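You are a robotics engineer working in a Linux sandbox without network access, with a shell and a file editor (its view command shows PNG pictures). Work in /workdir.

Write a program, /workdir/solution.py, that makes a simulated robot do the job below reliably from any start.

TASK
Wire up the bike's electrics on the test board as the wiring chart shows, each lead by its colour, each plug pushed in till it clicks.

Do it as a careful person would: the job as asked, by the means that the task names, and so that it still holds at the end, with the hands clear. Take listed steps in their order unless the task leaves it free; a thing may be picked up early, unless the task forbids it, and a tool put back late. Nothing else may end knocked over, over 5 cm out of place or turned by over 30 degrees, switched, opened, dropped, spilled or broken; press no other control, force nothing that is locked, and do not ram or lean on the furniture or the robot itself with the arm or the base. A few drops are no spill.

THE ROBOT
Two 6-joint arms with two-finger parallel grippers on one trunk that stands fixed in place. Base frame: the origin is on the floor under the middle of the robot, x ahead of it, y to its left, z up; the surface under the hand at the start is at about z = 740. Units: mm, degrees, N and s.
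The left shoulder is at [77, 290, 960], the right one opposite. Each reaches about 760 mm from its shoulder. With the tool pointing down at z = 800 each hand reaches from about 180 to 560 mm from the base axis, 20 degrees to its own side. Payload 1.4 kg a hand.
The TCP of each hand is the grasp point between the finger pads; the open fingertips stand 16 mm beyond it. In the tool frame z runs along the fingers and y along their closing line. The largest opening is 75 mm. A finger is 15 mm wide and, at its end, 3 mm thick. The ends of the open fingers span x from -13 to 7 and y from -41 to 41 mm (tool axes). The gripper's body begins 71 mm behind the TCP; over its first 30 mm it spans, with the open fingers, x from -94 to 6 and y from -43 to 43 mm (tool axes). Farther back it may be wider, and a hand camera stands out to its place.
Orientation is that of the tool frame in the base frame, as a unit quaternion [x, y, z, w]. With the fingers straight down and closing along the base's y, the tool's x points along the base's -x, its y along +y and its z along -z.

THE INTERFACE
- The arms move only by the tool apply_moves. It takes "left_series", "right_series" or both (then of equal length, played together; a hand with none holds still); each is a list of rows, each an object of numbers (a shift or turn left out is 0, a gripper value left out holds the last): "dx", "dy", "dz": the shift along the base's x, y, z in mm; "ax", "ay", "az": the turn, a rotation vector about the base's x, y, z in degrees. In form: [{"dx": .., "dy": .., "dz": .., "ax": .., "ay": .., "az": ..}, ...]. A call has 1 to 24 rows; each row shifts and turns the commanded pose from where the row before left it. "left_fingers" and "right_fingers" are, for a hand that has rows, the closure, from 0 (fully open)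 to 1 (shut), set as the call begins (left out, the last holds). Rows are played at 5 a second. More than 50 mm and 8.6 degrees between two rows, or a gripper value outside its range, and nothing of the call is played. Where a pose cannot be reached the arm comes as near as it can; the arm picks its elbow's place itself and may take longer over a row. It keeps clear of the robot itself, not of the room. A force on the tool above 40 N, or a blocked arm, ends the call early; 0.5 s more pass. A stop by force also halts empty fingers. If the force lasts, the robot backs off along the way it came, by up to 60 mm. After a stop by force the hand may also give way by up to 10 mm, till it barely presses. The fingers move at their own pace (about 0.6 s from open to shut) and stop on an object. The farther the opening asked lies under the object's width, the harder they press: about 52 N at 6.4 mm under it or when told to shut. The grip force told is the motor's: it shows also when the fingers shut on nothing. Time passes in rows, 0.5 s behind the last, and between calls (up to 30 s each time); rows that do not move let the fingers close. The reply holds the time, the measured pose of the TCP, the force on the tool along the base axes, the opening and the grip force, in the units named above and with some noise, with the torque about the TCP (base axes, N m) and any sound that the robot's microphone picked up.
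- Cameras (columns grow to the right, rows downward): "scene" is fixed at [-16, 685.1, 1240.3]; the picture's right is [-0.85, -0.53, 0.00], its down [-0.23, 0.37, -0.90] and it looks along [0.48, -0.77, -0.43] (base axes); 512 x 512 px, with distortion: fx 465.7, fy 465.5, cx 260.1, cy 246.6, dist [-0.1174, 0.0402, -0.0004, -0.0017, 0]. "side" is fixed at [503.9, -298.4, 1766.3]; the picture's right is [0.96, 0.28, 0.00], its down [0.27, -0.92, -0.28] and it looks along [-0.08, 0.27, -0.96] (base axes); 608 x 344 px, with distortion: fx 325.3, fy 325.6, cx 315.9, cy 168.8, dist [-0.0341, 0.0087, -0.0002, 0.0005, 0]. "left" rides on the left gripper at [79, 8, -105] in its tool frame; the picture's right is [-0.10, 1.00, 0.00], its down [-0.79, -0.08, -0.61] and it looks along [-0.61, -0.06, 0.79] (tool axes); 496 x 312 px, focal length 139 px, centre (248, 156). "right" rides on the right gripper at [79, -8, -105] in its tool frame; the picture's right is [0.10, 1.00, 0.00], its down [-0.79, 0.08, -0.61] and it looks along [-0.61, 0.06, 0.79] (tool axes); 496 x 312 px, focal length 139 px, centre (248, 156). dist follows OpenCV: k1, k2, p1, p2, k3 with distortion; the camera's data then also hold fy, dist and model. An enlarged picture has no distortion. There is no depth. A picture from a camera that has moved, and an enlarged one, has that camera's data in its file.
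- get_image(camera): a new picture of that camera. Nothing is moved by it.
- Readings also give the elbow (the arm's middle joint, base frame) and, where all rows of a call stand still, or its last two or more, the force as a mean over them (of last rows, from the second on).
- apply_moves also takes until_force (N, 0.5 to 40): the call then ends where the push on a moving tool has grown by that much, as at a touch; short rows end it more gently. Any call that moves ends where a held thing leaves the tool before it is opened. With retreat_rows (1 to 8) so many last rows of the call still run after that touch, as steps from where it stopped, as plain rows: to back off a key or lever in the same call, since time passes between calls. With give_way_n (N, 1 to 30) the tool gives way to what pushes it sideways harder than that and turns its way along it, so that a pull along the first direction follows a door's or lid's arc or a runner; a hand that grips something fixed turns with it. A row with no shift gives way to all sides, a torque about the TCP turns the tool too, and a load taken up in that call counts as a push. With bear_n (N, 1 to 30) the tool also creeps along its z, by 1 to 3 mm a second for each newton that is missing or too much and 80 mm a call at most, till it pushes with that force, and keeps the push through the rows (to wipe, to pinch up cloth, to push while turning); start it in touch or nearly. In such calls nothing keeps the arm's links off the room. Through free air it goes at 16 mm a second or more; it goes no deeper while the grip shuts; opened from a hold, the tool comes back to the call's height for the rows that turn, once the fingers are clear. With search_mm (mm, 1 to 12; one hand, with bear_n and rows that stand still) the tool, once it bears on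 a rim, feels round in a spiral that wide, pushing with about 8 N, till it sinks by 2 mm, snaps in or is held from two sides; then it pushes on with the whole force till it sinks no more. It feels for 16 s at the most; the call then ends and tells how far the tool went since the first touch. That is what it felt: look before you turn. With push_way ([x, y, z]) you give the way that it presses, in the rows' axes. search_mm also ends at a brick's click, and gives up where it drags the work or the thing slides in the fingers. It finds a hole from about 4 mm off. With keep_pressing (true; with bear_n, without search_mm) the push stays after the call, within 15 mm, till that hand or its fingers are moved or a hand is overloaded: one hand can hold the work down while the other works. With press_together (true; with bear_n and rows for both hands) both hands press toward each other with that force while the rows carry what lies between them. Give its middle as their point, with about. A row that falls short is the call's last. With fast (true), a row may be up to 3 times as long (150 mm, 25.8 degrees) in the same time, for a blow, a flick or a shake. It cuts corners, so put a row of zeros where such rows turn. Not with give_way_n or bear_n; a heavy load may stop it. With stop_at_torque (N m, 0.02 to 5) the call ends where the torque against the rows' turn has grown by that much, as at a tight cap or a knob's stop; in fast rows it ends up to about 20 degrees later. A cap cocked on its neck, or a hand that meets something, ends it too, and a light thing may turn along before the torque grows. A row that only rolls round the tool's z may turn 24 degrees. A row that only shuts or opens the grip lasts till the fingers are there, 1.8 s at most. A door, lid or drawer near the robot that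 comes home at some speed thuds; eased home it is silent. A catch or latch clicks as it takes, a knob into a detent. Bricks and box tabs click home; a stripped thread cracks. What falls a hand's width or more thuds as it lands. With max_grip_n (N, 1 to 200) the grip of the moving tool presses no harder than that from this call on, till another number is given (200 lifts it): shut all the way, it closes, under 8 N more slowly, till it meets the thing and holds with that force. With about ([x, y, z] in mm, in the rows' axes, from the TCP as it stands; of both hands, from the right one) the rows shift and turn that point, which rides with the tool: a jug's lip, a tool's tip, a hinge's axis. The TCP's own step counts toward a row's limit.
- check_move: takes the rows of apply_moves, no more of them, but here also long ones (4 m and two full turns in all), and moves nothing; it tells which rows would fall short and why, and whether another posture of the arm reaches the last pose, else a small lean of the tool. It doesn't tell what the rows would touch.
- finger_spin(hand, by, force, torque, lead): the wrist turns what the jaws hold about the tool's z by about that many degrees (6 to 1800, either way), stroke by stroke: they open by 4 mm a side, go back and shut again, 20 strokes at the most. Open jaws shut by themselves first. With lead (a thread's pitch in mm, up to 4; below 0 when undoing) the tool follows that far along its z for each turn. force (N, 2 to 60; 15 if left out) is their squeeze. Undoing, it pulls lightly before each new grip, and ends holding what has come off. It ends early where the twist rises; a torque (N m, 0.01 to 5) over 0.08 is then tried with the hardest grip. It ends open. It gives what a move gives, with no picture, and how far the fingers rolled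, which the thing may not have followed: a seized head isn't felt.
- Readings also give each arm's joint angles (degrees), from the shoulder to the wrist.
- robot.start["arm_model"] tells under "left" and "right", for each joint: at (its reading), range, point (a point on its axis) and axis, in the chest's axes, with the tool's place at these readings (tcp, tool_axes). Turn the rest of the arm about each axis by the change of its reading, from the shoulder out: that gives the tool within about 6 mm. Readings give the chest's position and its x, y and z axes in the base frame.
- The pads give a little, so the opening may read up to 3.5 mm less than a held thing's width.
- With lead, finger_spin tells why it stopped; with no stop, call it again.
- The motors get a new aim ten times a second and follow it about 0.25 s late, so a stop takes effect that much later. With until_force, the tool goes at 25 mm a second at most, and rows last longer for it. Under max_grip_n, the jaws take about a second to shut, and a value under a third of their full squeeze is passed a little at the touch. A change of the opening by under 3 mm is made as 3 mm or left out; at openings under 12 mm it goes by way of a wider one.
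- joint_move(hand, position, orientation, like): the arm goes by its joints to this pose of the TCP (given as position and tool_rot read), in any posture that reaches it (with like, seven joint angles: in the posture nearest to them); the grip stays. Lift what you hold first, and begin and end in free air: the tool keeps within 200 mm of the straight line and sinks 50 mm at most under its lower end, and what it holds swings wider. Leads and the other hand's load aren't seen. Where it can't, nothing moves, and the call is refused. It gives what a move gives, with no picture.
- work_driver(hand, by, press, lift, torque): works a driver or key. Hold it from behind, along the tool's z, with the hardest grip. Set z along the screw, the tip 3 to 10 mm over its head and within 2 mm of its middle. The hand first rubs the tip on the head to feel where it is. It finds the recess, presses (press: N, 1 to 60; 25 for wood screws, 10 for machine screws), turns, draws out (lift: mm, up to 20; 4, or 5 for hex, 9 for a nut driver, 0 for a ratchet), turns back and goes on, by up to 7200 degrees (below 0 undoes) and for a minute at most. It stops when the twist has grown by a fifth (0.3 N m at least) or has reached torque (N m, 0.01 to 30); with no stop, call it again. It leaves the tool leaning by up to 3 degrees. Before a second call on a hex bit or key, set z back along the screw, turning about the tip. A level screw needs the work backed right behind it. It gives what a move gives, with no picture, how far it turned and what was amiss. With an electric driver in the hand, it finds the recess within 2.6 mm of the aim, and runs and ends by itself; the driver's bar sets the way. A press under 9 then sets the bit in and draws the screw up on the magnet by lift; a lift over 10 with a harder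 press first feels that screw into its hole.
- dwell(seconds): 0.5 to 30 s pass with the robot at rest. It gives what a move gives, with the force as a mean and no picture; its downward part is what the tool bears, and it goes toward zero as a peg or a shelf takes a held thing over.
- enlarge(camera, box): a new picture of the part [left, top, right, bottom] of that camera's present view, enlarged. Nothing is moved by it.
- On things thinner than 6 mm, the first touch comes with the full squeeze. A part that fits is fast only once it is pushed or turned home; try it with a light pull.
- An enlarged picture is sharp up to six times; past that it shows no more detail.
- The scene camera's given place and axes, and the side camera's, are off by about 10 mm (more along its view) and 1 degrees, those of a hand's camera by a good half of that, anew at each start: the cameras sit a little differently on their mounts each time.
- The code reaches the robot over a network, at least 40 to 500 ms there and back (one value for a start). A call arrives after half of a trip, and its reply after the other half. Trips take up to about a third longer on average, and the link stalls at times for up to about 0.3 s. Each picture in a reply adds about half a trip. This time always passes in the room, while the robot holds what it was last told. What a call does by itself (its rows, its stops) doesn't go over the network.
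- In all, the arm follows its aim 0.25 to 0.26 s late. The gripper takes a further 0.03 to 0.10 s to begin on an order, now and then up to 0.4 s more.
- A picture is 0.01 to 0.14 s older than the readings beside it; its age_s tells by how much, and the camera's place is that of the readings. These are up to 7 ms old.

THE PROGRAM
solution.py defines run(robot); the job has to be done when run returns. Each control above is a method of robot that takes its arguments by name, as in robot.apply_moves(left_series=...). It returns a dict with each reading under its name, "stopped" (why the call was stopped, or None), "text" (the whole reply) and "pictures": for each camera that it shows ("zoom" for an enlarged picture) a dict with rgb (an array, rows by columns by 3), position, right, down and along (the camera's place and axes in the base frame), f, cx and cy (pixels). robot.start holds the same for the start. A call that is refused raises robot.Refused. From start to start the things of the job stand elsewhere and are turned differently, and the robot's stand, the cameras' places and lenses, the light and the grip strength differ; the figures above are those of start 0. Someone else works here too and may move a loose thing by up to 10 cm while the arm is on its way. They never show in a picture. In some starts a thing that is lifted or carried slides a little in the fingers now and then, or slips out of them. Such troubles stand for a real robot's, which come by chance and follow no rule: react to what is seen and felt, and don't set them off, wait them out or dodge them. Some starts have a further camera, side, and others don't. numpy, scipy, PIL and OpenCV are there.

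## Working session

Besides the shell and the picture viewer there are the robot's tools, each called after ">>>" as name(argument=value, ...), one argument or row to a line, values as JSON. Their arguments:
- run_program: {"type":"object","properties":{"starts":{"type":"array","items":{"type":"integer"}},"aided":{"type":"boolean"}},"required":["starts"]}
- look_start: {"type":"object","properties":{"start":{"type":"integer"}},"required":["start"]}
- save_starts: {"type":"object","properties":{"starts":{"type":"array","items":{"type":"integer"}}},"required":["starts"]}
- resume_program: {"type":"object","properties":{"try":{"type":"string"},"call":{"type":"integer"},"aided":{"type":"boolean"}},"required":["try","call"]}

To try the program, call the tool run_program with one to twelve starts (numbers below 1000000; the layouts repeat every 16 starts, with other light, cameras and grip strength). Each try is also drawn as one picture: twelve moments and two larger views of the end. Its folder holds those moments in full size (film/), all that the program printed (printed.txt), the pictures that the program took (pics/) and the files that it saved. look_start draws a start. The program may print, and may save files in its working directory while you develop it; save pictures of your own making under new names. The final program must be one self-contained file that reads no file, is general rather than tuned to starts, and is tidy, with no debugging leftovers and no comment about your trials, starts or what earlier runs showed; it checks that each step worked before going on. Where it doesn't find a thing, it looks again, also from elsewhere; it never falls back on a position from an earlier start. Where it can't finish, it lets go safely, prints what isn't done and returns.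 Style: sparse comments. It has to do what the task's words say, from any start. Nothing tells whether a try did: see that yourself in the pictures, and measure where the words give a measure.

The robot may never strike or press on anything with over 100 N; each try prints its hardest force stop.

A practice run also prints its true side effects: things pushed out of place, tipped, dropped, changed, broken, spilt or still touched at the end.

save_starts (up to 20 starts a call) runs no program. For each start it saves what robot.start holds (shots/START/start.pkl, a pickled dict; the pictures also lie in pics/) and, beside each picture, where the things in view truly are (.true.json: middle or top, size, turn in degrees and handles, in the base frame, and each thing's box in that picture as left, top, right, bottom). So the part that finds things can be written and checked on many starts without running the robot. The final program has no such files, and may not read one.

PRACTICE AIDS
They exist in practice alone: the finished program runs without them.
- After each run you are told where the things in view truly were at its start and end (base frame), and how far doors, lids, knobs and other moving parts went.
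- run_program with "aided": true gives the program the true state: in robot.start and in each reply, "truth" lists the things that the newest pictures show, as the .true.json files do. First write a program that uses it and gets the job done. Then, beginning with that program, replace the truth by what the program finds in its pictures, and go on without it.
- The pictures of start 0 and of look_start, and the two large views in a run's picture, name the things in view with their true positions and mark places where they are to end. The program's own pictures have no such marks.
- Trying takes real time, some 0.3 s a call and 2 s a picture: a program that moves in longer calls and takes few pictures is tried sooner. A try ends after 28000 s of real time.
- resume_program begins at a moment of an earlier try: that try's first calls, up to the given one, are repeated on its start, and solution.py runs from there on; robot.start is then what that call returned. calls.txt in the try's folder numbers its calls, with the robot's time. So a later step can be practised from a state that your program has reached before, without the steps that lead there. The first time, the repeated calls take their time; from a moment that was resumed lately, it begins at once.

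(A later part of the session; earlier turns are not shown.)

View /workdir/v/a.png

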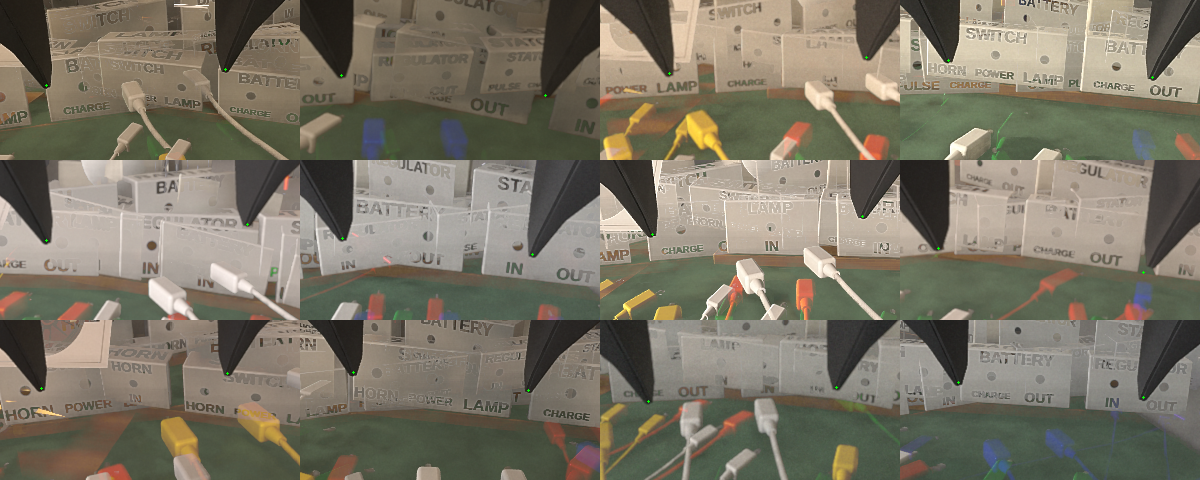

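```bash
cd /workdir && ls && cat src/10_base.py src/20_board.py
```

```text
dev
errm.py
geo.pkl
geo.py
geo2.py
geo3.py
kin.py
lib.py
mk.sh
mont.py
pics
pics.py
runs
sfm.py
shots
solution.py
src
start0
state.py
surv
t1.py
t10.py
t11.py
t12.py
t13.py
t14.py
t15.py
t16.py
t17.py
t18.py
t19.py
t2.py
t20.py
t3.py
t4.py
t5.py
t6.py
t7.py
t8.py
t9.py
truecam.pkl
v
"""Wires the test board: reads the chart, then plugs each lead into the two sockets of its colour."""
import itertools

import cv2
import numpy as np
from scipy import ndimage
from scipy.optimize import least_squares, linear_sum_assignment
from scipy.spatial.transform import Rotation

HANDS = ('left', 'right')
SIDE = {'left': 1, 'right': -1}
UP = np.array([0., 0., 1.])
WIDTH, HEIGHT = 496, 312
FOCAL = 138.8
BENCH = 740.

# The board: sockets along its front, from the lamp's end.
SOCKETS = np.array([0, 90.3, 157.8, 200.75, 243.75, 305, 348, 413.25, 456.25, 518.9, 561.9, 624.4, 667.4, 742.3])
SOCKET_HEIGHT = 38.
HOLE_RADIUS = 3.25
# The fingertip corner that the hand camera sees outermost: x, y beyond the pad, z (tool frame).
TIP = np.array([5.5, 1.5, 14.7])
TOE = np.array([5.6, 0., 15.6])


def unit(v):
    return v / np.linalg.norm(v, axis=-1, keepdims=True)


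def rot(vector):
    return Rotation.from_rotvec(vector).as_matrix()


def rot_log(matrix):
    return Rotation.from_matrix(matrix).as_rotvec()


def turn(axis, degrees):
    return rot(np.eye(3)['xyz'.index(axis)] * np.radians(degrees))


def wrap(degrees):
    return (degrees + 180) % 360 - 180


def heading(v):
    return np.degrees(np.arctan2(v[1], v[0]))


def way(degrees):
    return np.array([np.cos(np.radians(degrees)), np.sin(np.radians(degrees)), 0.])


def pose(position, axes):
    out = np.zeros(np.shape(axes)[:-2] + (4, 4))
    out[..., :3, :3], out[..., :3, 3], out[..., 3, 3] = axes, position, 1
    return out


def nudge(six):
    return pose(six[:3], rot(np.radians(six[3:6])))


def inverse(frame):
    return np.linalg.inv(frame)


def apply(frame, points):
    return np.asarray(points, float) @ frame[:3, :3].T + frame[:3, 3]


def tool(position, yaw, tilt, lean=0.):
    """Tool pose with the fingers tilted from straight down toward the heading yaw, and leaned to its left."""
    return pose(position, turn('z', yaw) @ turn('x', lean) @ turn('y', -tilt) @ np.diag([-1., 1., -1.]))


def sample(image, points):
    flat = np.asarray(points, np.float32).reshape(-1, 2) - np.float32(.5)
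    count = len(flat)
    grid = np.zeros(((count // 512 + 1) * 512, 2), np.float32)
    grid[:count] = flat
    out = cv2.remap(image, grid.reshape(-1, 512, 2), None, cv2.INTER_LINEAR, borderMode=cv2.BORDER_REPLICATE)
    return out.reshape((-1,) + image.shape[2:])[:count].reshape(np.shape(points)[:-1] + image.shape[2:])


def inside(points, margin=0):
    return ((points > margin) & (points < [WIDTH - margin, HEIGHT - margin])).all(-1)


class Chain:
    """Kinematics of one arm."""
    JOINTS = [0, 1, 3, 4, 5, 6]

    def __init__(self, start, hand):
        model, origin = start['arm_model'][hand], np.array(start['chest position'])
        self.at = np.radians(model['at'])[self.JOINTS]
        self.range = np.radians(model['range'])[self.JOINTS]
        self.point = np.array(model['point'])[self.JOINTS] + origin
        self.axis = unit(np.array(model['axis'])[self.JOINTS])
        self.cross = np.array([np.cross(np.eye(3), a) for a in self.axis])
        self.home = pose(model['tcp'] + origin, Rotation.from_matrix(np.transpose(model['tool_axes'])).as_matrix())

    def links(self, q):
        angle = (np.asarray(q) - self.at)[..., None, None]
        axes = np.eye(3) + np.sin(angle) * self.cross + (1 - np.cos(angle)) * (self.cross @ self.cross)
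        frames = pose(self.point - (axes @ self.point[..., None])[..., 0], axes)
        for j in range(1, 6):
            frames[..., j, :, :] = frames[..., j - 1, :, :] @ frames[..., j, :, :]
        return frames

    def forward(self, q):
        return self.links(q)[..., 5, :, :] @ self.home

    def joints(self, q):
        frames = self.links(q)
        return (np.einsum('jab,jb->ja', frames[:, :3, :3], self.point) + frames[:, :3, 3],
                np.einsum('jab,jb->ja', frames[:, :3, :3], self.axis), frames[5] @ self.home)

    def solve(self, target, q=None):
        """Joint angles for a pose, and by how much they miss it."""
        q = np.radians([20., 25, 100, 50, 90, 0]) if q is None else q
        weight = np.array([1, 1, 1, 200, 200, 200.])
        for _ in range(40):
            points, axes, now = self.joints(q)
            error = np.r_[target[:3, 3] - now[:3, 3], rot_log(target[:3, :3] @ now[:3, :3].T)] * weight
            if np.linalg.norm(error) < .05:
                break
            jac = np.r_[np.cross(axes, now[:3, 3] - points).T, axes.T] * weight[:, None]
            step = jac.T @ np.linalg.solve(jac @ jac.T + 100 * np.eye(6), error)
            q = np.clip(q + step * min(1, .4 / np.abs(step).max()), *self.range.T)
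        return q, np.linalg.norm(error)


class Geometry:
    """What one arm's readings mean: errors of its tool, camera seat, base and joints."""
    TOOL, SEAT, BASE, JOINTS = slice(0, 6), slice(6, 12), slice(12, 15), slice(15, 33)
    SPREAD = np.array([5, 4, 5, .3, .3, .3] + [7, 7, 9, .6, .6, .6] + [3, 3, 4] + [1, 1, 1, 2.5, 2.5, 2.5] + [.3] * 12)

    def __init__(self, start, hand):
        self.hand, self.chain = hand, Chain(start, hand)
        self.errors = np.zeros(len(self.SPREAD))
        picture = start['pictures'][hand]
        self.mount = inverse(read_pose(start, hand)) @ camera_pose(picture)
        self.white = np.percentile(np.reshape(picture['rgb'], (-1, 3)), 95, axis=0)

    def joint_errors(self, q, errors):
        offset, sine, cosine = errors[self.JOINTS].reshape(3, 6)
        return np.radians(offset + sine * np.sin(2 * q) + cosine * np.cos(2 * q))

    def true_tool(self, read, q, errors=None):
        e = self.errors if errors is None else errors
        moved = self.chain.forward(q + self.joint_errors(q, e)) @ inverse(self.chain.forward(q))
        return pose(e[self.BASE], np.eye(3)) @ moved @ read @ nudge(e[self.TOOL])

    def reading_at(self, target):
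        flange = pose(-self.errors[self.BASE], np.eye(3)) @ target @ inverse(nudge(self.errors[self.TOOL]))
        true, _ = self.chain.solve(flange)
        q = true - self.joint_errors(true - self.joint_errors(true, self.errors), self.errors)
        return self.chain.forward(q) @ inverse(self.chain.forward(true)) @ flange

    def seat(self, errors=None):
        e = (self.errors if errors is None else errors)[self.SEAT]
        return pose(self.mount[:3, 3] + e[:3], rot(np.radians(e[3:])) @ self.mount[:3, :3])


class View:
    """A hand camera's picture with the arm's state."""

    def __init__(self, picture, geometry, reading):
        hand = geometry.hand
        self.geometry, self.rgb = geometry, np.asarray(picture['rgb'])
        self.f, self.centre = picture['f'], np.array([picture['cx'], picture['cy']])
        self.q = np.radians(reading[hand + '_joint angles'])[Chain.JOINTS]
        self.opening = reading[hand + '_grip_width']
        self.read = camera_pose(picture) @ inverse(geometry.mount)
        self.holes, self.tips, self.shades = {}, None, None
        self.update()

    def update(self):
        self.tool = self.geometry.true_tool(self.read, self.q)
        self.camera = self.tool @ self.geometry.seat()

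    def project(self, points):
        local = (np.asarray(points) - self.camera[:3, 3]) @ self.camera[:3, :3]
        return local[..., :2] / np.maximum(local[..., 2:], 1.) * self.f + self.centre

    def scale(self, point):
        return self.f / max((point - self.camera[:3, 3]) @ self.camera[:3, 2], 1.)

    def flat(self, pixels):
        return (np.asarray(pixels, float) - self.centre) / self.f

    def rays(self, pixels):
        xy = self.flat(pixels)
        return np.concatenate([xy, np.ones_like(xy[..., :1])], -1) @ self.camera[:3, :3].T

    def on_level(self, pixels, z):
        rays = self.rays(pixels)
        return self.camera[:3, 3] + rays * (z - self.camera[2, 3]) / np.minimum(rays[..., 2:], -1e-3)

    def grey(self):
        return cv2.cvtColor(self.rgb, cv2.COLOR_RGB2GRAY).astype(np.float32)


def read_pose(reading, hand):
    return pose(reading[hand + '_position'], Rotation.from_quat(reading[hand + '_tool_rot']).as_matrix())


def camera_pose(picture):
    axes = np.c_[picture['right'], picture['down'], picture['along']]
    return pose(picture['position'], Rotation.from_matrix(axes).as_matrix())


def find_holes(view, radii):
    """Dark round spots on an evenly bright ground, as pixel positions."""
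    grey = cv2.GaussianBlur(view.grey(), (0, 0), .7)
    best = np.zeros_like(grey)
    size, level = np.zeros_like(grey), np.zeros_like(grey)
    for radius in radii:
        smooth = cv2.GaussianBlur(grey, (0, 0), radius * .3)
        ring = []
        for angle in np.arange(16) * np.pi / 8:
            shift = np.float32([[1, 0, (1.7 * radius + 2) * np.cos(angle)], [0, 1, (1.4 * radius + 1.5) * np.sin(angle)]])
            ring.append(cv2.warpAffine(smooth, shift, (WIDTH, HEIGHT)))
        low, high = np.min(ring, 0), np.max(ring, 0)
        core = cv2.GaussianBlur(grey, (0, 0), radius * .45)
        score = (low - core - .7 * (high - low)) / (high + 15)
        better = score > best
        best[better], size[better], level[better] = score[better], radius, np.mean(ring, 0)[better]
    found = []
    for v, u in zip(*np.nonzero((best > .12) & (best == cv2.dilate(best, np.ones((9, 9)))))):
        reach = 1.5 * size[v, u] + 1.5
        offsets = np.stack(np.meshgrid(*[np.linspace(-reach, reach, 21)] * 2), -1)
        offsets = offsets[np.linalg.norm(offsets, axis=-1) <= reach]
        centre = np.array([u + .5, v + .5])
        for _ in range(3):
            depth = level[v, u] - sample(grey, centre + offsets)
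            weight = np.clip(depth / depth.max() - .3, 0, .4)
            centre = centre + weight @ offsets / weight.sum()
        found.append(centre)
    return np.reshape(found, (-1, 2))


def find_tips(view):
    """Both fingertips against a bright ground, or None."""
    grey = cv2.GaussianBlur(view.grey(), (0, 0), .8)
    scale = view.scale(view.tool[:3, 3])
    tips = []
    for sign in (-1, 1):
        body = view.project(apply(view.tool, [-12, sign * (view.opening / 2 + 8), -12]))
        expected = view.project(apply(view.tool, tip_point(sign, view.opening)))
        near = np.linalg.norm(pixel_grid() - expected, axis=-1) < 24 * scale
        dark, bright = np.percentile(grey[near], [4, 60])
        if bright < 1.5 * dark + 10:
            return None
        mask = (grey < dark + .4 * (bright - dark)).astype(np.uint8)
        thick = cv2.morphologyEx(mask, cv2.MORPH_OPEN, disc(.9 * scale))
        labels, count = ndimage.label(thick)
        lower = np.linalg.norm(pixel_grid() - body, axis=-1) < 22 * scale
        if not count or not (labels[lower] > 0).any():
            return None
        finger = labels == np.bincount(labels[lower & (labels > 0)]).argmax()
        points = pixel_grid()[finger & near]
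        if len(points) < 20:
            return None
        outward = unit(expected - body)
        reach = points @ outward
        tips.append(points[reach > reach.max() - 1.5 * scale].mean(0))
    return np.array(tips)


def tip_point(sign, opening):
    return np.array([TIP[0], sign * (opening / 2 + TIP[1]), TIP[2]])


def pixel_grid():
    return np.stack(np.meshgrid(np.arange(WIDTH) + .5, np.arange(HEIGHT) + .5), -1)


def disc(radius):
    return cv2.getStructuringElement(cv2.MORPH_ELLIPSE, (2 * int(round(radius)) + 1,) * 2)


def match_row(views):
    """Tells which spot is which socket, in pictures taken from one place. True if that is certain."""
    spots = [(view, pixel) for view in views for pixel in find_holes(view, (2.2, 3, 4.2))]
    spots = [(view, pixel) for view, pixel in spots if 330 < view.on_level(pixel, BENCH + SOCKET_HEIGHT)[0] < 800]
    if len(spots) < 9:
        return False
    flat = np.array([view.flat(pixel) for view, pixel in spots])
    lines = [(flat[i], unit(flat[j] - flat[i])) for i, j in itertools.permutations(range(len(flat)), 2)
             if flat[i, 0] - flat[j, 0] > .4]
    if not lines:
        return False
    offside = [np.abs((flat - origin) @ [along[1], -along[0]]) for origin, along in lines]
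    line = int(np.argmax([np.maximum(.005 - d, 0).sum() for d in offside]))
    members = np.nonzero(offside[line] < .005)[0]
    place = (flat[members] - lines[line][0]) @ lines[line][1]
    distinct = np.sort(place)
    distinct = distinct[np.r_[True, np.diff(distinct) > .01]]
    if len(distinct) < 9:
        return False
    triples = SOCKETS[list(itertools.combinations(range(len(SOCKETS)), 3))] / 500
    best = (0, None)
    for picks in itertools.product((0, 1, 2), (len(distinct) // 2 - 1, len(distinct) // 2), (-3, -2, -1)):
        t = np.broadcast_to(distinct[list(picks)], triples.shape)
        a, b, c = np.linalg.solve(np.stack([triples, np.ones_like(t), -triples * t], -1), t[..., None])[..., 0].T
        expected = (a[:, None] * SOCKETS / 500 + b[:, None]) / (c[:, None] * SOCKETS / 500 + 1)
        score = np.maximum(1 - (np.abs(expected[..., None] - distinct).min(-1) / .007) ** 2, 0).sum(1) * (np.abs(c) < .4)
        if score.max() > best[0]:
            best = score.max(), expected[score.argmax()]
    if best[0] < 9.5:
        return False
    for index, t in zip(members, place):
        socket = int(np.abs(best[1] - t).argmin())
        if abs(best[1][socket] - t) < .007:
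            spots[index][0].holes[socket] = spots[index][1]
    return True


class World:
    """The board's pose and both arms' errors, fitted to all sightings of sockets and fingertips."""

    def __init__(self, geometries):
        self.geometries, self.views, self.touches = geometries, [], []
        self.board = None

    @property
    def facing(self):
        return self.board[2]

    def sockets(self, board=None):
        x, y, facing = self.board if board is None else board
        return [x, y, BENCH + SOCKET_HEIGHT] + np.outer(SOCKETS - SOCKETS[-1] / 2, way(facing - 90))

    def frame(self):
        """Origin on the bench under the middle of the board's front; x into the board."""
        return pose([*self.board[:2], BENCH], turn('z', self.facing))

    def sight(self, view, tolerance=12.):
        """Notes the sockets that a picture shows, given the fit so far."""
        sockets = self.sockets()
        expected = view.project(sockets)
        visible = np.nonzero(inside(expected, -30))[0]
        if not len(visible):
            return
        scales = np.array([view.scale(sockets[i]) for i in visible])
        spots = find_holes(view, HOLE_RADIUS * np.geomspace(.8 * scales.min(), scales.max(), 3))
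        if not len(spots):
            return
        gaps = (spots[None] - expected[visible, None]) / scales[:, None, None]
        shifts = gaps[np.linalg.norm(gaps, axis=-1) < tolerance]
        if not len(shifts):
            return
        fits = [np.linalg.norm(gaps - shift, axis=-1) for shift in shifts]
        limit = 1.5 + .15 * tolerance
        miss = fits[int(np.argmax([np.maximum(limit - m.min(1), 0).sum() - .05 * np.linalg.norm(s) for m, s in zip(fits, shifts)]))]
        view.holes = {int(i): spots[m.argmin()] for i, m in zip(visible, miss) if m.min() < limit}
        self.views.append(view)

    def misses(self, geometry):
        """The misses of one arm's sightings as a function of the board's pose and the arm's errors."""
        views = [v for v in self.views if v.geometry is geometry and v.holes]
        touches = [t for t in self.touches if t[0] is geometry]
        read = np.reshape([v.read for v in views] + [t[1] for t in touches], (-1, 4, 4))
        q = np.reshape([v.q for v in views] + [t[2] for t in touches], (-1, 6))
        rows = np.reshape([(n, i, *v.flat(p), v.f, len(v.holes)) for n, v in enumerate(views) for i, p in v.holes.items()], (-1, 6))
        tips = np.reshape([(*tip_point(s, v.opening), *v.flat(p)) for v in self.views
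                           if v.geometry is geometry and v.tips is not None for s, p in zip((-1, 1), v.tips)], (-1, 5))
        owner = rows[:, 0].astype(int)

        def misses(x):
            seat, tools = geometry.seat(x[3:]), geometry.true_tool(read, q, x[3:])
            cameras = (tools @ seat)[owner]
            local = np.einsum('na,nab->nb', self.sockets(x[:3])[rows[:, 1].astype(int)] - cameras[:, :3, 3], cameras[:, :3, :3])
            miss = local[:, :2] / local[:, 2:] - rows[:, 2:4]
            # Play in the joints shifts all of a picture's spots together.
            shared = np.stack([np.bincount(owner, m, len(read))[owner] for m in miss.T], 1) / rows[:, 5:]
            local = apply(inverse(seat), tips[:, :3])
            return np.r_[((miss - shared) / (.3 / rows[:, 4:5] + .0008)).ravel(), (shared / (.003 * np.sqrt(rows[:, 5:]))).ravel(),
                         ((local[:, :2] / local[:, 2:] - tips[:, 3:]) / .002).ravel(),
                         (tools[len(views):, 2] @ np.r_[TOE, 1] - BENCH) / .7]
        return misses

    def fit(self, loose=6., rounds=3):
        if self.board is None:
            seen = [(SOCKETS[i] - SOCKETS[-1] / 2, v.on_level(p, BENCH + SOCKET_HEIGHT)) for v in self.views for i, p in v.holes.items()]
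            along, middle = np.polyfit([s for s, _ in seen], [p for _, p in seen], 1)
            self.board, loose, rounds = np.r_[middle[:2], heading(along) + 90], 100, 9
        size = len(Geometry.SPREAD)
        functions = [self.misses(g) for g in self.geometries]
        parts = [np.r_[:3, 3 + k * size:3 + (k + 1) * size] for k in range(2)]
        firmness = np.r_[0, 0, 0, np.tile(Geometry.SPREAD, 2) ** -2]
        x = np.r_[self.board, self.geometries[0].errors, self.geometries[1].errors]
        for softness in np.r_[np.geomspace(loose, 2, rounds), 2]:
            normal, slope = np.diag(firmness + 1e-4), firmness * x
            for misses, part in zip(functions, parts):
                miss = misses(x[part])
                jac = np.array([misses(x[part] + .01 * e) - miss for e in np.eye(len(part))]) / .01
                weighted = jac / (1 + (miss / softness) ** 2)
                normal[np.ix_(part, part)] += weighted @ jac.T
                slope[part] += weighted @ miss
            x = x - np.linalg.solve(normal, slope)
        self.board = x[:3]
        for geometry, part in zip(self.geometries, parts):
            geometry.errors = x[part[3:]]
        for view in self.views:
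            view.update()
```

```bash
cd /workdir && cat src/30_plug.py src/40_arm.py
```

```text
# Hue and saturation of the leads once the socket blocks are taken as white.
COLOURS = {'red': (2, .76), 'orange': (24, .83), 'yellow': (50, .81), 'green': (134, .62),
           'blue': (222, .71), 'purple': (271, .57), 'white': (0, 0)}
# A plug: x along its pin, origin in the middle of its body.
BODY = np.array([12.87, 6.45, 6.45])
ROUNDING = 2.47
PIN = 10.
SLEEVE = np.array([[-16., 3.62], [-18, 3.32], [-20, 3.02]])
CORNERS = np.array(list(itertools.product((-1, 1), repeat=3)))


def ramp(value, low, high):
    return np.clip((value - low) / (high - low), 0, 1)


def shades(view):
    """For each lead's colour, how surely each pixel shows it."""
    if view.shades is None:
        balanced = cv2.GaussianBlur((view.rgb / view.geometry.white).astype(np.float32), (0, 0), .6)
        hue, saturation, value = cv2.split(cv2.cvtColor(balanced, cv2.COLOR_RGB2HSV))
        view.shades = {}
        for name, (own_hue, own_saturation) in COLOURS.items():
            if name == 'white':
                greenness = balanced[..., 1] / (balanced[..., ::2].mean(-1) + 1e-3)
                mat = (greenness > 1.1) & (saturation < .3)
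                level = np.median(value[mat]) if mat.mean() > .05 else .5
                shade = ramp(-saturation, -.24, -.14) * ramp(-greenness, -1.12, -1.05) * ramp(value / level, .95, 1.3)
            else:
                width = 11 if own_hue < 60 else 22
                floor = .7 if name in ('orange', 'yellow') else .55
                shade = (ramp(-np.abs(wrap(hue - own_hue)), -1.3 * width, -.8 * width) * ramp(value, .07, .13)
                         * ramp(saturation / own_saturation, floor - .13, floor + .13))
            view.shades[name] = shade.astype(np.float32)
    return view.shades


def outline(view, plug):
    """Points of the plug's silhouette: place in the plug, outward direction in the picture, and radius."""
    core = CORNERS * (BODY - ROUNDING)
    corners = view.project(apply(plug, core))
    hull = cv2.convexHull(corners.astype(np.float32), returnPoints=False)[:, 0]
    scale = view.scale(plug[:3, 3])
    points, normals, radii = [], [], []
    for a, b in zip(hull, np.roll(hull, -1)):
        edge = corners[b] - corners[a]
        normal = unit(np.array([edge[1], -edge[0]]) + 1e-9)
        normal *= np.sign(normal @ (corners[a] - corners.mean(0)))
        count = int(np.linalg.norm(edge) / scale / 1.3) + 1
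        for t in (np.arange(count) + .5) / count:
            points.append(core[a] + t * (core[b] - core[a]))
            normals.append(normal)
            radii.append(ROUNDING)
    points, normals, radii = np.array(points), np.array(normals), np.array(radii)
    root, end = view.project(apply(plug, [[-BODY[0], 0, 0], [-BODY[0] - 25, 0, 0]]))
    rim = view.project(apply(plug, points)) + normals * ROUNDING * scale
    along = unit(end - root + 1e-9)
    across = np.array([along[1], -along[0]])
    free = (np.abs((rim - root) @ across) > 4.6 * scale) | ((rim - root) @ along < -4.6 * scale)
    points, normals, radii = list(points[free]), list(normals[free]), list(radii[free])
    for (x, radius), sign in itertools.product(SLEEVE, (-1, 1)):
        pixel = view.project(apply(plug, [x, 0, 0])) + sign * across * radius * scale
        if cv2.pointPolygonTest(corners[hull].astype(np.float32), tuple(map(float, pixel)), True) < -2.5 * scale:
            points.append([x, 0, 0])
            normals.append(sign * across)
            radii.append(radius)
    return np.array(points), np.array(normals), np.array(radii)


def rim_distance(view, plug, points, normals, radii):
    world = apply(plug, points)
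    pixels = view.project(world)
    depth = (world - view.camera[:3, 3]) @ view.camera[:3, 2]
    return pixels, radii * view.f / depth * np.sqrt(1 + (view.flat(pixels) * normals).sum(1) ** 2)


def find_edges(view, colour, pixels, normals, reach):
    """Along each normal, the shift to where the plug's colour ends, and how clear that edge is."""
    steps = np.arange(-np.ceil(reach) - 3, np.ceil(reach) + 3.1, .5)
    lines = pixels[:, None] + steps[:, None] * normals[:, None]
    lines = lines + np.array([-1, 0, 1])[:, None, None, None] * (normals[:, ::-1] * [1, -1])[:, None]
    rgb = sample(view.rgb.astype(np.float32), lines).mean(0) / view.geometry.white
    shade = sample(shades(view)[colour], lines).mean(0)
    slope = ndimage.gaussian_filter1d(rgb, 1.6, axis=1, order=1)
    slope = np.linalg.norm(slope - .6 * slope.mean(-1, keepdims=True), axis=-1)
    within, beyond = np.roll(shade, 5, 1), np.roll(shade, -6, 1)
    trust = within * (1.15 - beyond if colour == 'white' else 1 - beyond)
    score = np.sqrt(slope) * trust * np.exp(-.5 * (steps / (1.2 * reach)) ** 2) * (np.abs(steps) <= reach)
    rows = np.arange(len(pixels))
    peak = (slope >= np.roll(slope, 1, 1)) & (slope > np.roll(slope, -1, 1))
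    best = np.clip((score * peak).argmax(1), 1, len(steps) - 2)
    a, b, c = (slope[rows, best + k] for k in (-1, 0, 1))
    shift = steps[best] + .5 * np.clip((a - c) / (2 * (a - 2 * b + c) - 1e-9), -1, 1)
    return shift, np.minimum((score * peak)[rows, best] / .08, 1) * inside(pixels, 4)


def fit_plug(views, colour, plug, prior, reach=4.):
    """Fits the plug's silhouette. Returns its pose and the share of the outline that was found."""
    for span in (reach, reach, .6 * reach, 1.5, 1., 1.):
        seen = []
        for view in views:
            points, normals, radii = outline(view, plug)
            pixels, offset = rim_distance(view, plug, points, normals, radii)
            scale = view.scale(plug[:3, 3])
            shift, clear = find_edges(view, colour, pixels + normals * offset[:, None], normals, max(span * scale, 2))
            seen.append((view, points, normals, radii, (pixels * normals).sum(1) + offset + shift, clear, .6 + .15 * scale))

        def misses(candidate):
            out = []
            for view, points, normals, radii, edge, _, noise in seen:
                pixels, offset = rim_distance(view, candidate, points, normals, radii)
                out.append(((pixels * normals).sum(1) + offset - edge) / noise)
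            return np.concatenate(out + [prior(candidate)])

        clear = np.concatenate([s[5] for s in seen])
        miss = misses(plug)
        jac = np.array([(misses(plug @ nudge(.05 * e)) - miss) / .05 for e in np.eye(6)]).T
        step, weight = np.zeros(6), np.ones(len(miss))
        for softness in (3, 2, 1, 1):
            weight[:len(clear)] = clear / (1 + ((miss + jac @ step)[:len(clear)] / (softness * max(span / 2, .7))) ** 2)
            step = -np.linalg.solve((jac.T * weight) @ jac + .003 * np.eye(6), (jac.T * weight) @ miss)
        plug = plug @ nudge(step)
    return plug, float(np.mean((clear > .4) & (np.abs(miss + jac @ step)[:len(clear)] < 1.2)))


def lying(table, slack=1.):
    def prior(plug):
        tilt = np.degrees(plug[2, :2])
        return np.array([plug[2, 3] - table - BODY[2] - .06 * abs(tilt[1]), tilt[0] / 4, tilt[1] / 10]) / slack
    return prior


def bench_map(view, world, height):
    """The picture's colours laid flat on the board's frame, a pixel to the millimetre."""
    pixels = view.project(apply(world.frame(), MAP_POINTS + [0, 0, height]))
    seen = inside(pixels, 2) & ~(sample(gripper_mask(view), pixels) > 0)
    return {name: sample(shade, pixels) * seen for name, shade in shades(view).items()}, seen


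def gripper_mask(view):
    mask = np.zeros((HEIGHT, WIDTH), np.uint8)
    for sign in (-1, 1):
        y = view.opening / 2
        finger = [[x, sign * (y + out), z] for x, out, z in
                  ((6, 0, 16), (6, 3, 16), (-8, 0, 16), (6, 30, -71), (6, 0, -71), (-94, 0, -71), (-94, 20, -71))]
        cv2.fillConvexPoly(mask, cv2.convexHull(view.project(apply(view.tool, finger)).astype(np.int32)), 1)
    return mask


MAP_ORIGIN = np.array([-440., -520.])
MAP_POINTS = np.stack(np.meshgrid(np.arange(440) + MAP_ORIGIN[0], np.arange(1040) + MAP_ORIGIN[1], [0.], indexing='ij'), -1)[:, :, 0]


def plug_template(angle):
    x, y = np.meshgrid(np.arange(-36, 37.), np.arange(-36, 37.), indexing='ij')
    c, s = way(angle)[:2]
    along, across = x * c + y * s, np.abs(y * c - x * s)
    parts = [((np.abs(along) < 11.5) & (across < 5.5), .7), ((along < -14) & (along > -24) & (across < 2.5), .2),
             ((along < -24) & (along > -34) & (across < 1.8), .1), ((along > 19) & (along < 28) & (across < 3), -.25),
             ((along < -21) & (along > -32) & (across > 6) & (across < 9), -.15),
             ((np.abs(along) < 12) & (across > 11) & (across < 14), -.2)]
    return sum(mask * weight / mask.sum() for mask, weight in parts).ravel()


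ANGLES = np.arange(-180, 180, 6.)
TEMPLATES = np.array([plug_template(a) for a in ANGLES], np.float32)


def spot_plugs(shade):
    """Places and headings in a bench map that look like a plug with its cord, best first."""
    thick = cv2.GaussianBlur(shade, (0, 0), 3.5)
    padded = np.pad(shade, 36)
    rows, columns = np.nonzero(thick[::2, ::2] > .66)
    if not 0 < len(rows) < 4000:
        return []
    places = np.c_[rows, columns] * 2
    scores = np.array([padded[i:i + 73, j:j + 73].ravel() for i, j in places]) @ TEMPLATES.T
    found = []
    for k in np.argsort(-scores.max(1)):
        if scores[k].max() > .55 and all(np.linalg.norm(places[k] + MAP_ORIGIN - f[0]) > 13 for f in found):
            found.append((places[k] + MAP_ORIGIN, ANGLES[scores[k].argmax()], scores[k].max()))
    return found


def find_plugs(view, world, colours):
    """Loose plugs in a picture: colour, pose and how well they fit."""
    maps, _ = bench_map(view, world, BODY[2])
    found = []
    for colour in colours:
        for place, angle, score in spot_plugs(maps[colour] * (MAP_POINTS[..., 0] < -6))[:5]:
            plug = world.frame() @ pose([*place, BODY[2]], turn('z', angle))
            plug, share = fit_plug([view], colour, plug, lying(BENCH))
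            if share > .4 and all(c != colour or np.linalg.norm(p[:3, 3] - plug[:3, 3]) > 10 for c, p, _ in found):
                found.append((colour, plug, share * score))
    return found


class Arm:
    """One arm, moved in terms of where its tool truly is."""

    def __init__(self, rig, hand):
        self.rig, self.hand, self.side = rig, hand, SIDE[hand]
        self.geometry = Geometry(rig.reading, hand)
        self.chain = self.geometry.chain
        self.aim = self.read

    @property
    def read(self):
        return read_pose(self.rig.reading, self.hand)

    @property
    def q(self):
        return np.radians(self.rig.reading[self.hand + '_joint angles'])[Chain.JOINTS]

    @property
    def tool(self):
        return self.geometry.true_tool(self.read, self.q)

    @property
    def opening(self):
        return self.rig.reading[self.hand + '_grip_width']

    @property
    def force(self):
        return np.array(self.rig.reading[self.hand + '_force'])

    def reaches(self, target):
        q, miss = self.chain.solve(self.geometry.reading_at(target))
        return miss < 1 and (q - self.chain.range[:, 0]).min() > .06 and (self.chain.range[:, 1] - q).min() > .06

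    def look(self, box=None):
        if box is None:
            picture = self.rig.robot.get_image(camera=self.hand)['pictures'][self.hand]
        else:
            picture = self.rig.robot.enlarge(camera=self.hand, box=[int(b) for b in box])['pictures']['zoom']
        return View(picture, self.geometry, self.rig.reading)

    def look_at(self, points, margin=15., narrowest=84):
        """An enlarged picture that holds the points with a margin in millimetres."""
        camera = self.tool @ self.geometry.seat()
        local = apply(inverse(camera), np.reshape(points, (-1, 3)))
        depth = np.maximum(local[:, 2:], 20)
        pixels = local[:, :2] / depth * FOCAL + [WIDTH / 2, HEIGHT / 2]
        low, high = (pixels - margin * FOCAL / depth).min(0), (pixels + margin * FOCAL / depth).max(0)
        size = np.array([WIDTH, HEIGHT]) * np.clip(((high - low) / [WIDTH, HEIGHT]).max(), narrowest / WIDTH, 1)
        corner = np.clip((low + high - size) / 2, 0, [WIDTH, HEIGHT] - size)
        return self.look(np.r_[corner, corner + size].round())

    def move(self, *targets, **options):
        return self.rig.play({self: [self.geometry.reading_at(t) for t in targets]}, **options)

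    def settle(self, target, within=.7, tries=3, **options):
        """Makes up for sag and friction until the tool is there."""
        wanted = self.geometry.reading_at(target)
        for _ in range(tries):
            gap = difference(wanted, self.read)
            if np.linalg.norm(gap[:3]) < within and np.linalg.norm(gap[3:]) < 1.5 * within:
                break
            if self.rig.play({self: [displaced(self.aim, gap)]}, **options)['stopped']:
                break

    def grip(self, opening, **options):
        closure = float(np.clip(1 - opening / 75, 0, 1))
        return self.rig.send({self: [np.zeros(6)] * 4}, **{self.hand + '_fingers': closure}, **options)


def difference(a, b):
    return np.r_[a[:3, 3] - b[:3, 3], np.degrees(rot_log(a[:3, :3] @ b[:3, :3].T))]


def displaced(frame, step):
    return pose(frame[:3, 3] + step[:3], rot(np.radians(step[3:])) @ frame[:3, :3])


def shifted(frame, shift):
    return pose(frame[:3, 3] + shift, frame[:3, :3])


class Rig:
    """The robot's two arms and its latest reading."""

    def __init__(self, robot):
        self.robot, self.reading = robot, robot.start
        self.arms = [Arm(self, hand) for hand in HANDS]
        self.left, self.right = self.arms

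    def send(self, steps, **options):
        series = {arm.hand + '_series': [dict(zip(('dx', 'dy', 'dz', 'ax', 'ay', 'az'), map(float, row))) for row in rows]
                  for arm, rows in steps.items()}
        self.reading = self.robot.apply_moves(**series, **options)
        for arm, rows in steps.items():
            for row in rows:
                arm.aim = displaced(arm.aim, row)
            if self.reading['stopped'] or 'bear_n' in options:
                arm.aim = arm.read
        return self.reading

    def play(self, paths, pace=40., still=1, opening=None, **options):
        """Leads the arms through the poses, given as readings."""
        steps = {}
        for arm, path in paths.items():
            steps[arm] = []
            for start, end in zip([arm.aim] + path, path):
                gap = difference(end, start)
                count = int(max(np.linalg.norm(gap[:3]) / pace, np.linalg.norm(gap[3:]) / 8)) + 1
                steps[arm] += [gap / count] * count
            if opening is not None:
                options[arm.hand + '_fingers'] = float(np.clip(1 - opening / 75, 0, 1))
        total = max(len(rows) for rows in steps.values()) + still
        steps = {arm: rows + [np.zeros(6)] * (total - len(rows)) for arm, rows in steps.items()}
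        for first in range(0, total, 24):
            if self.send({arm: rows[first:first + 24] for arm, rows in steps.items()}, **options)['stopped']:
                break
        return self.reading

    def mirrored(self, x, y, z, yaw, tilt):
        self.play({arm: [arm.geometry.reading_at(tool([x, arm.side * y, z], arm.side * yaw, tilt))] for arm in self.arms})
```

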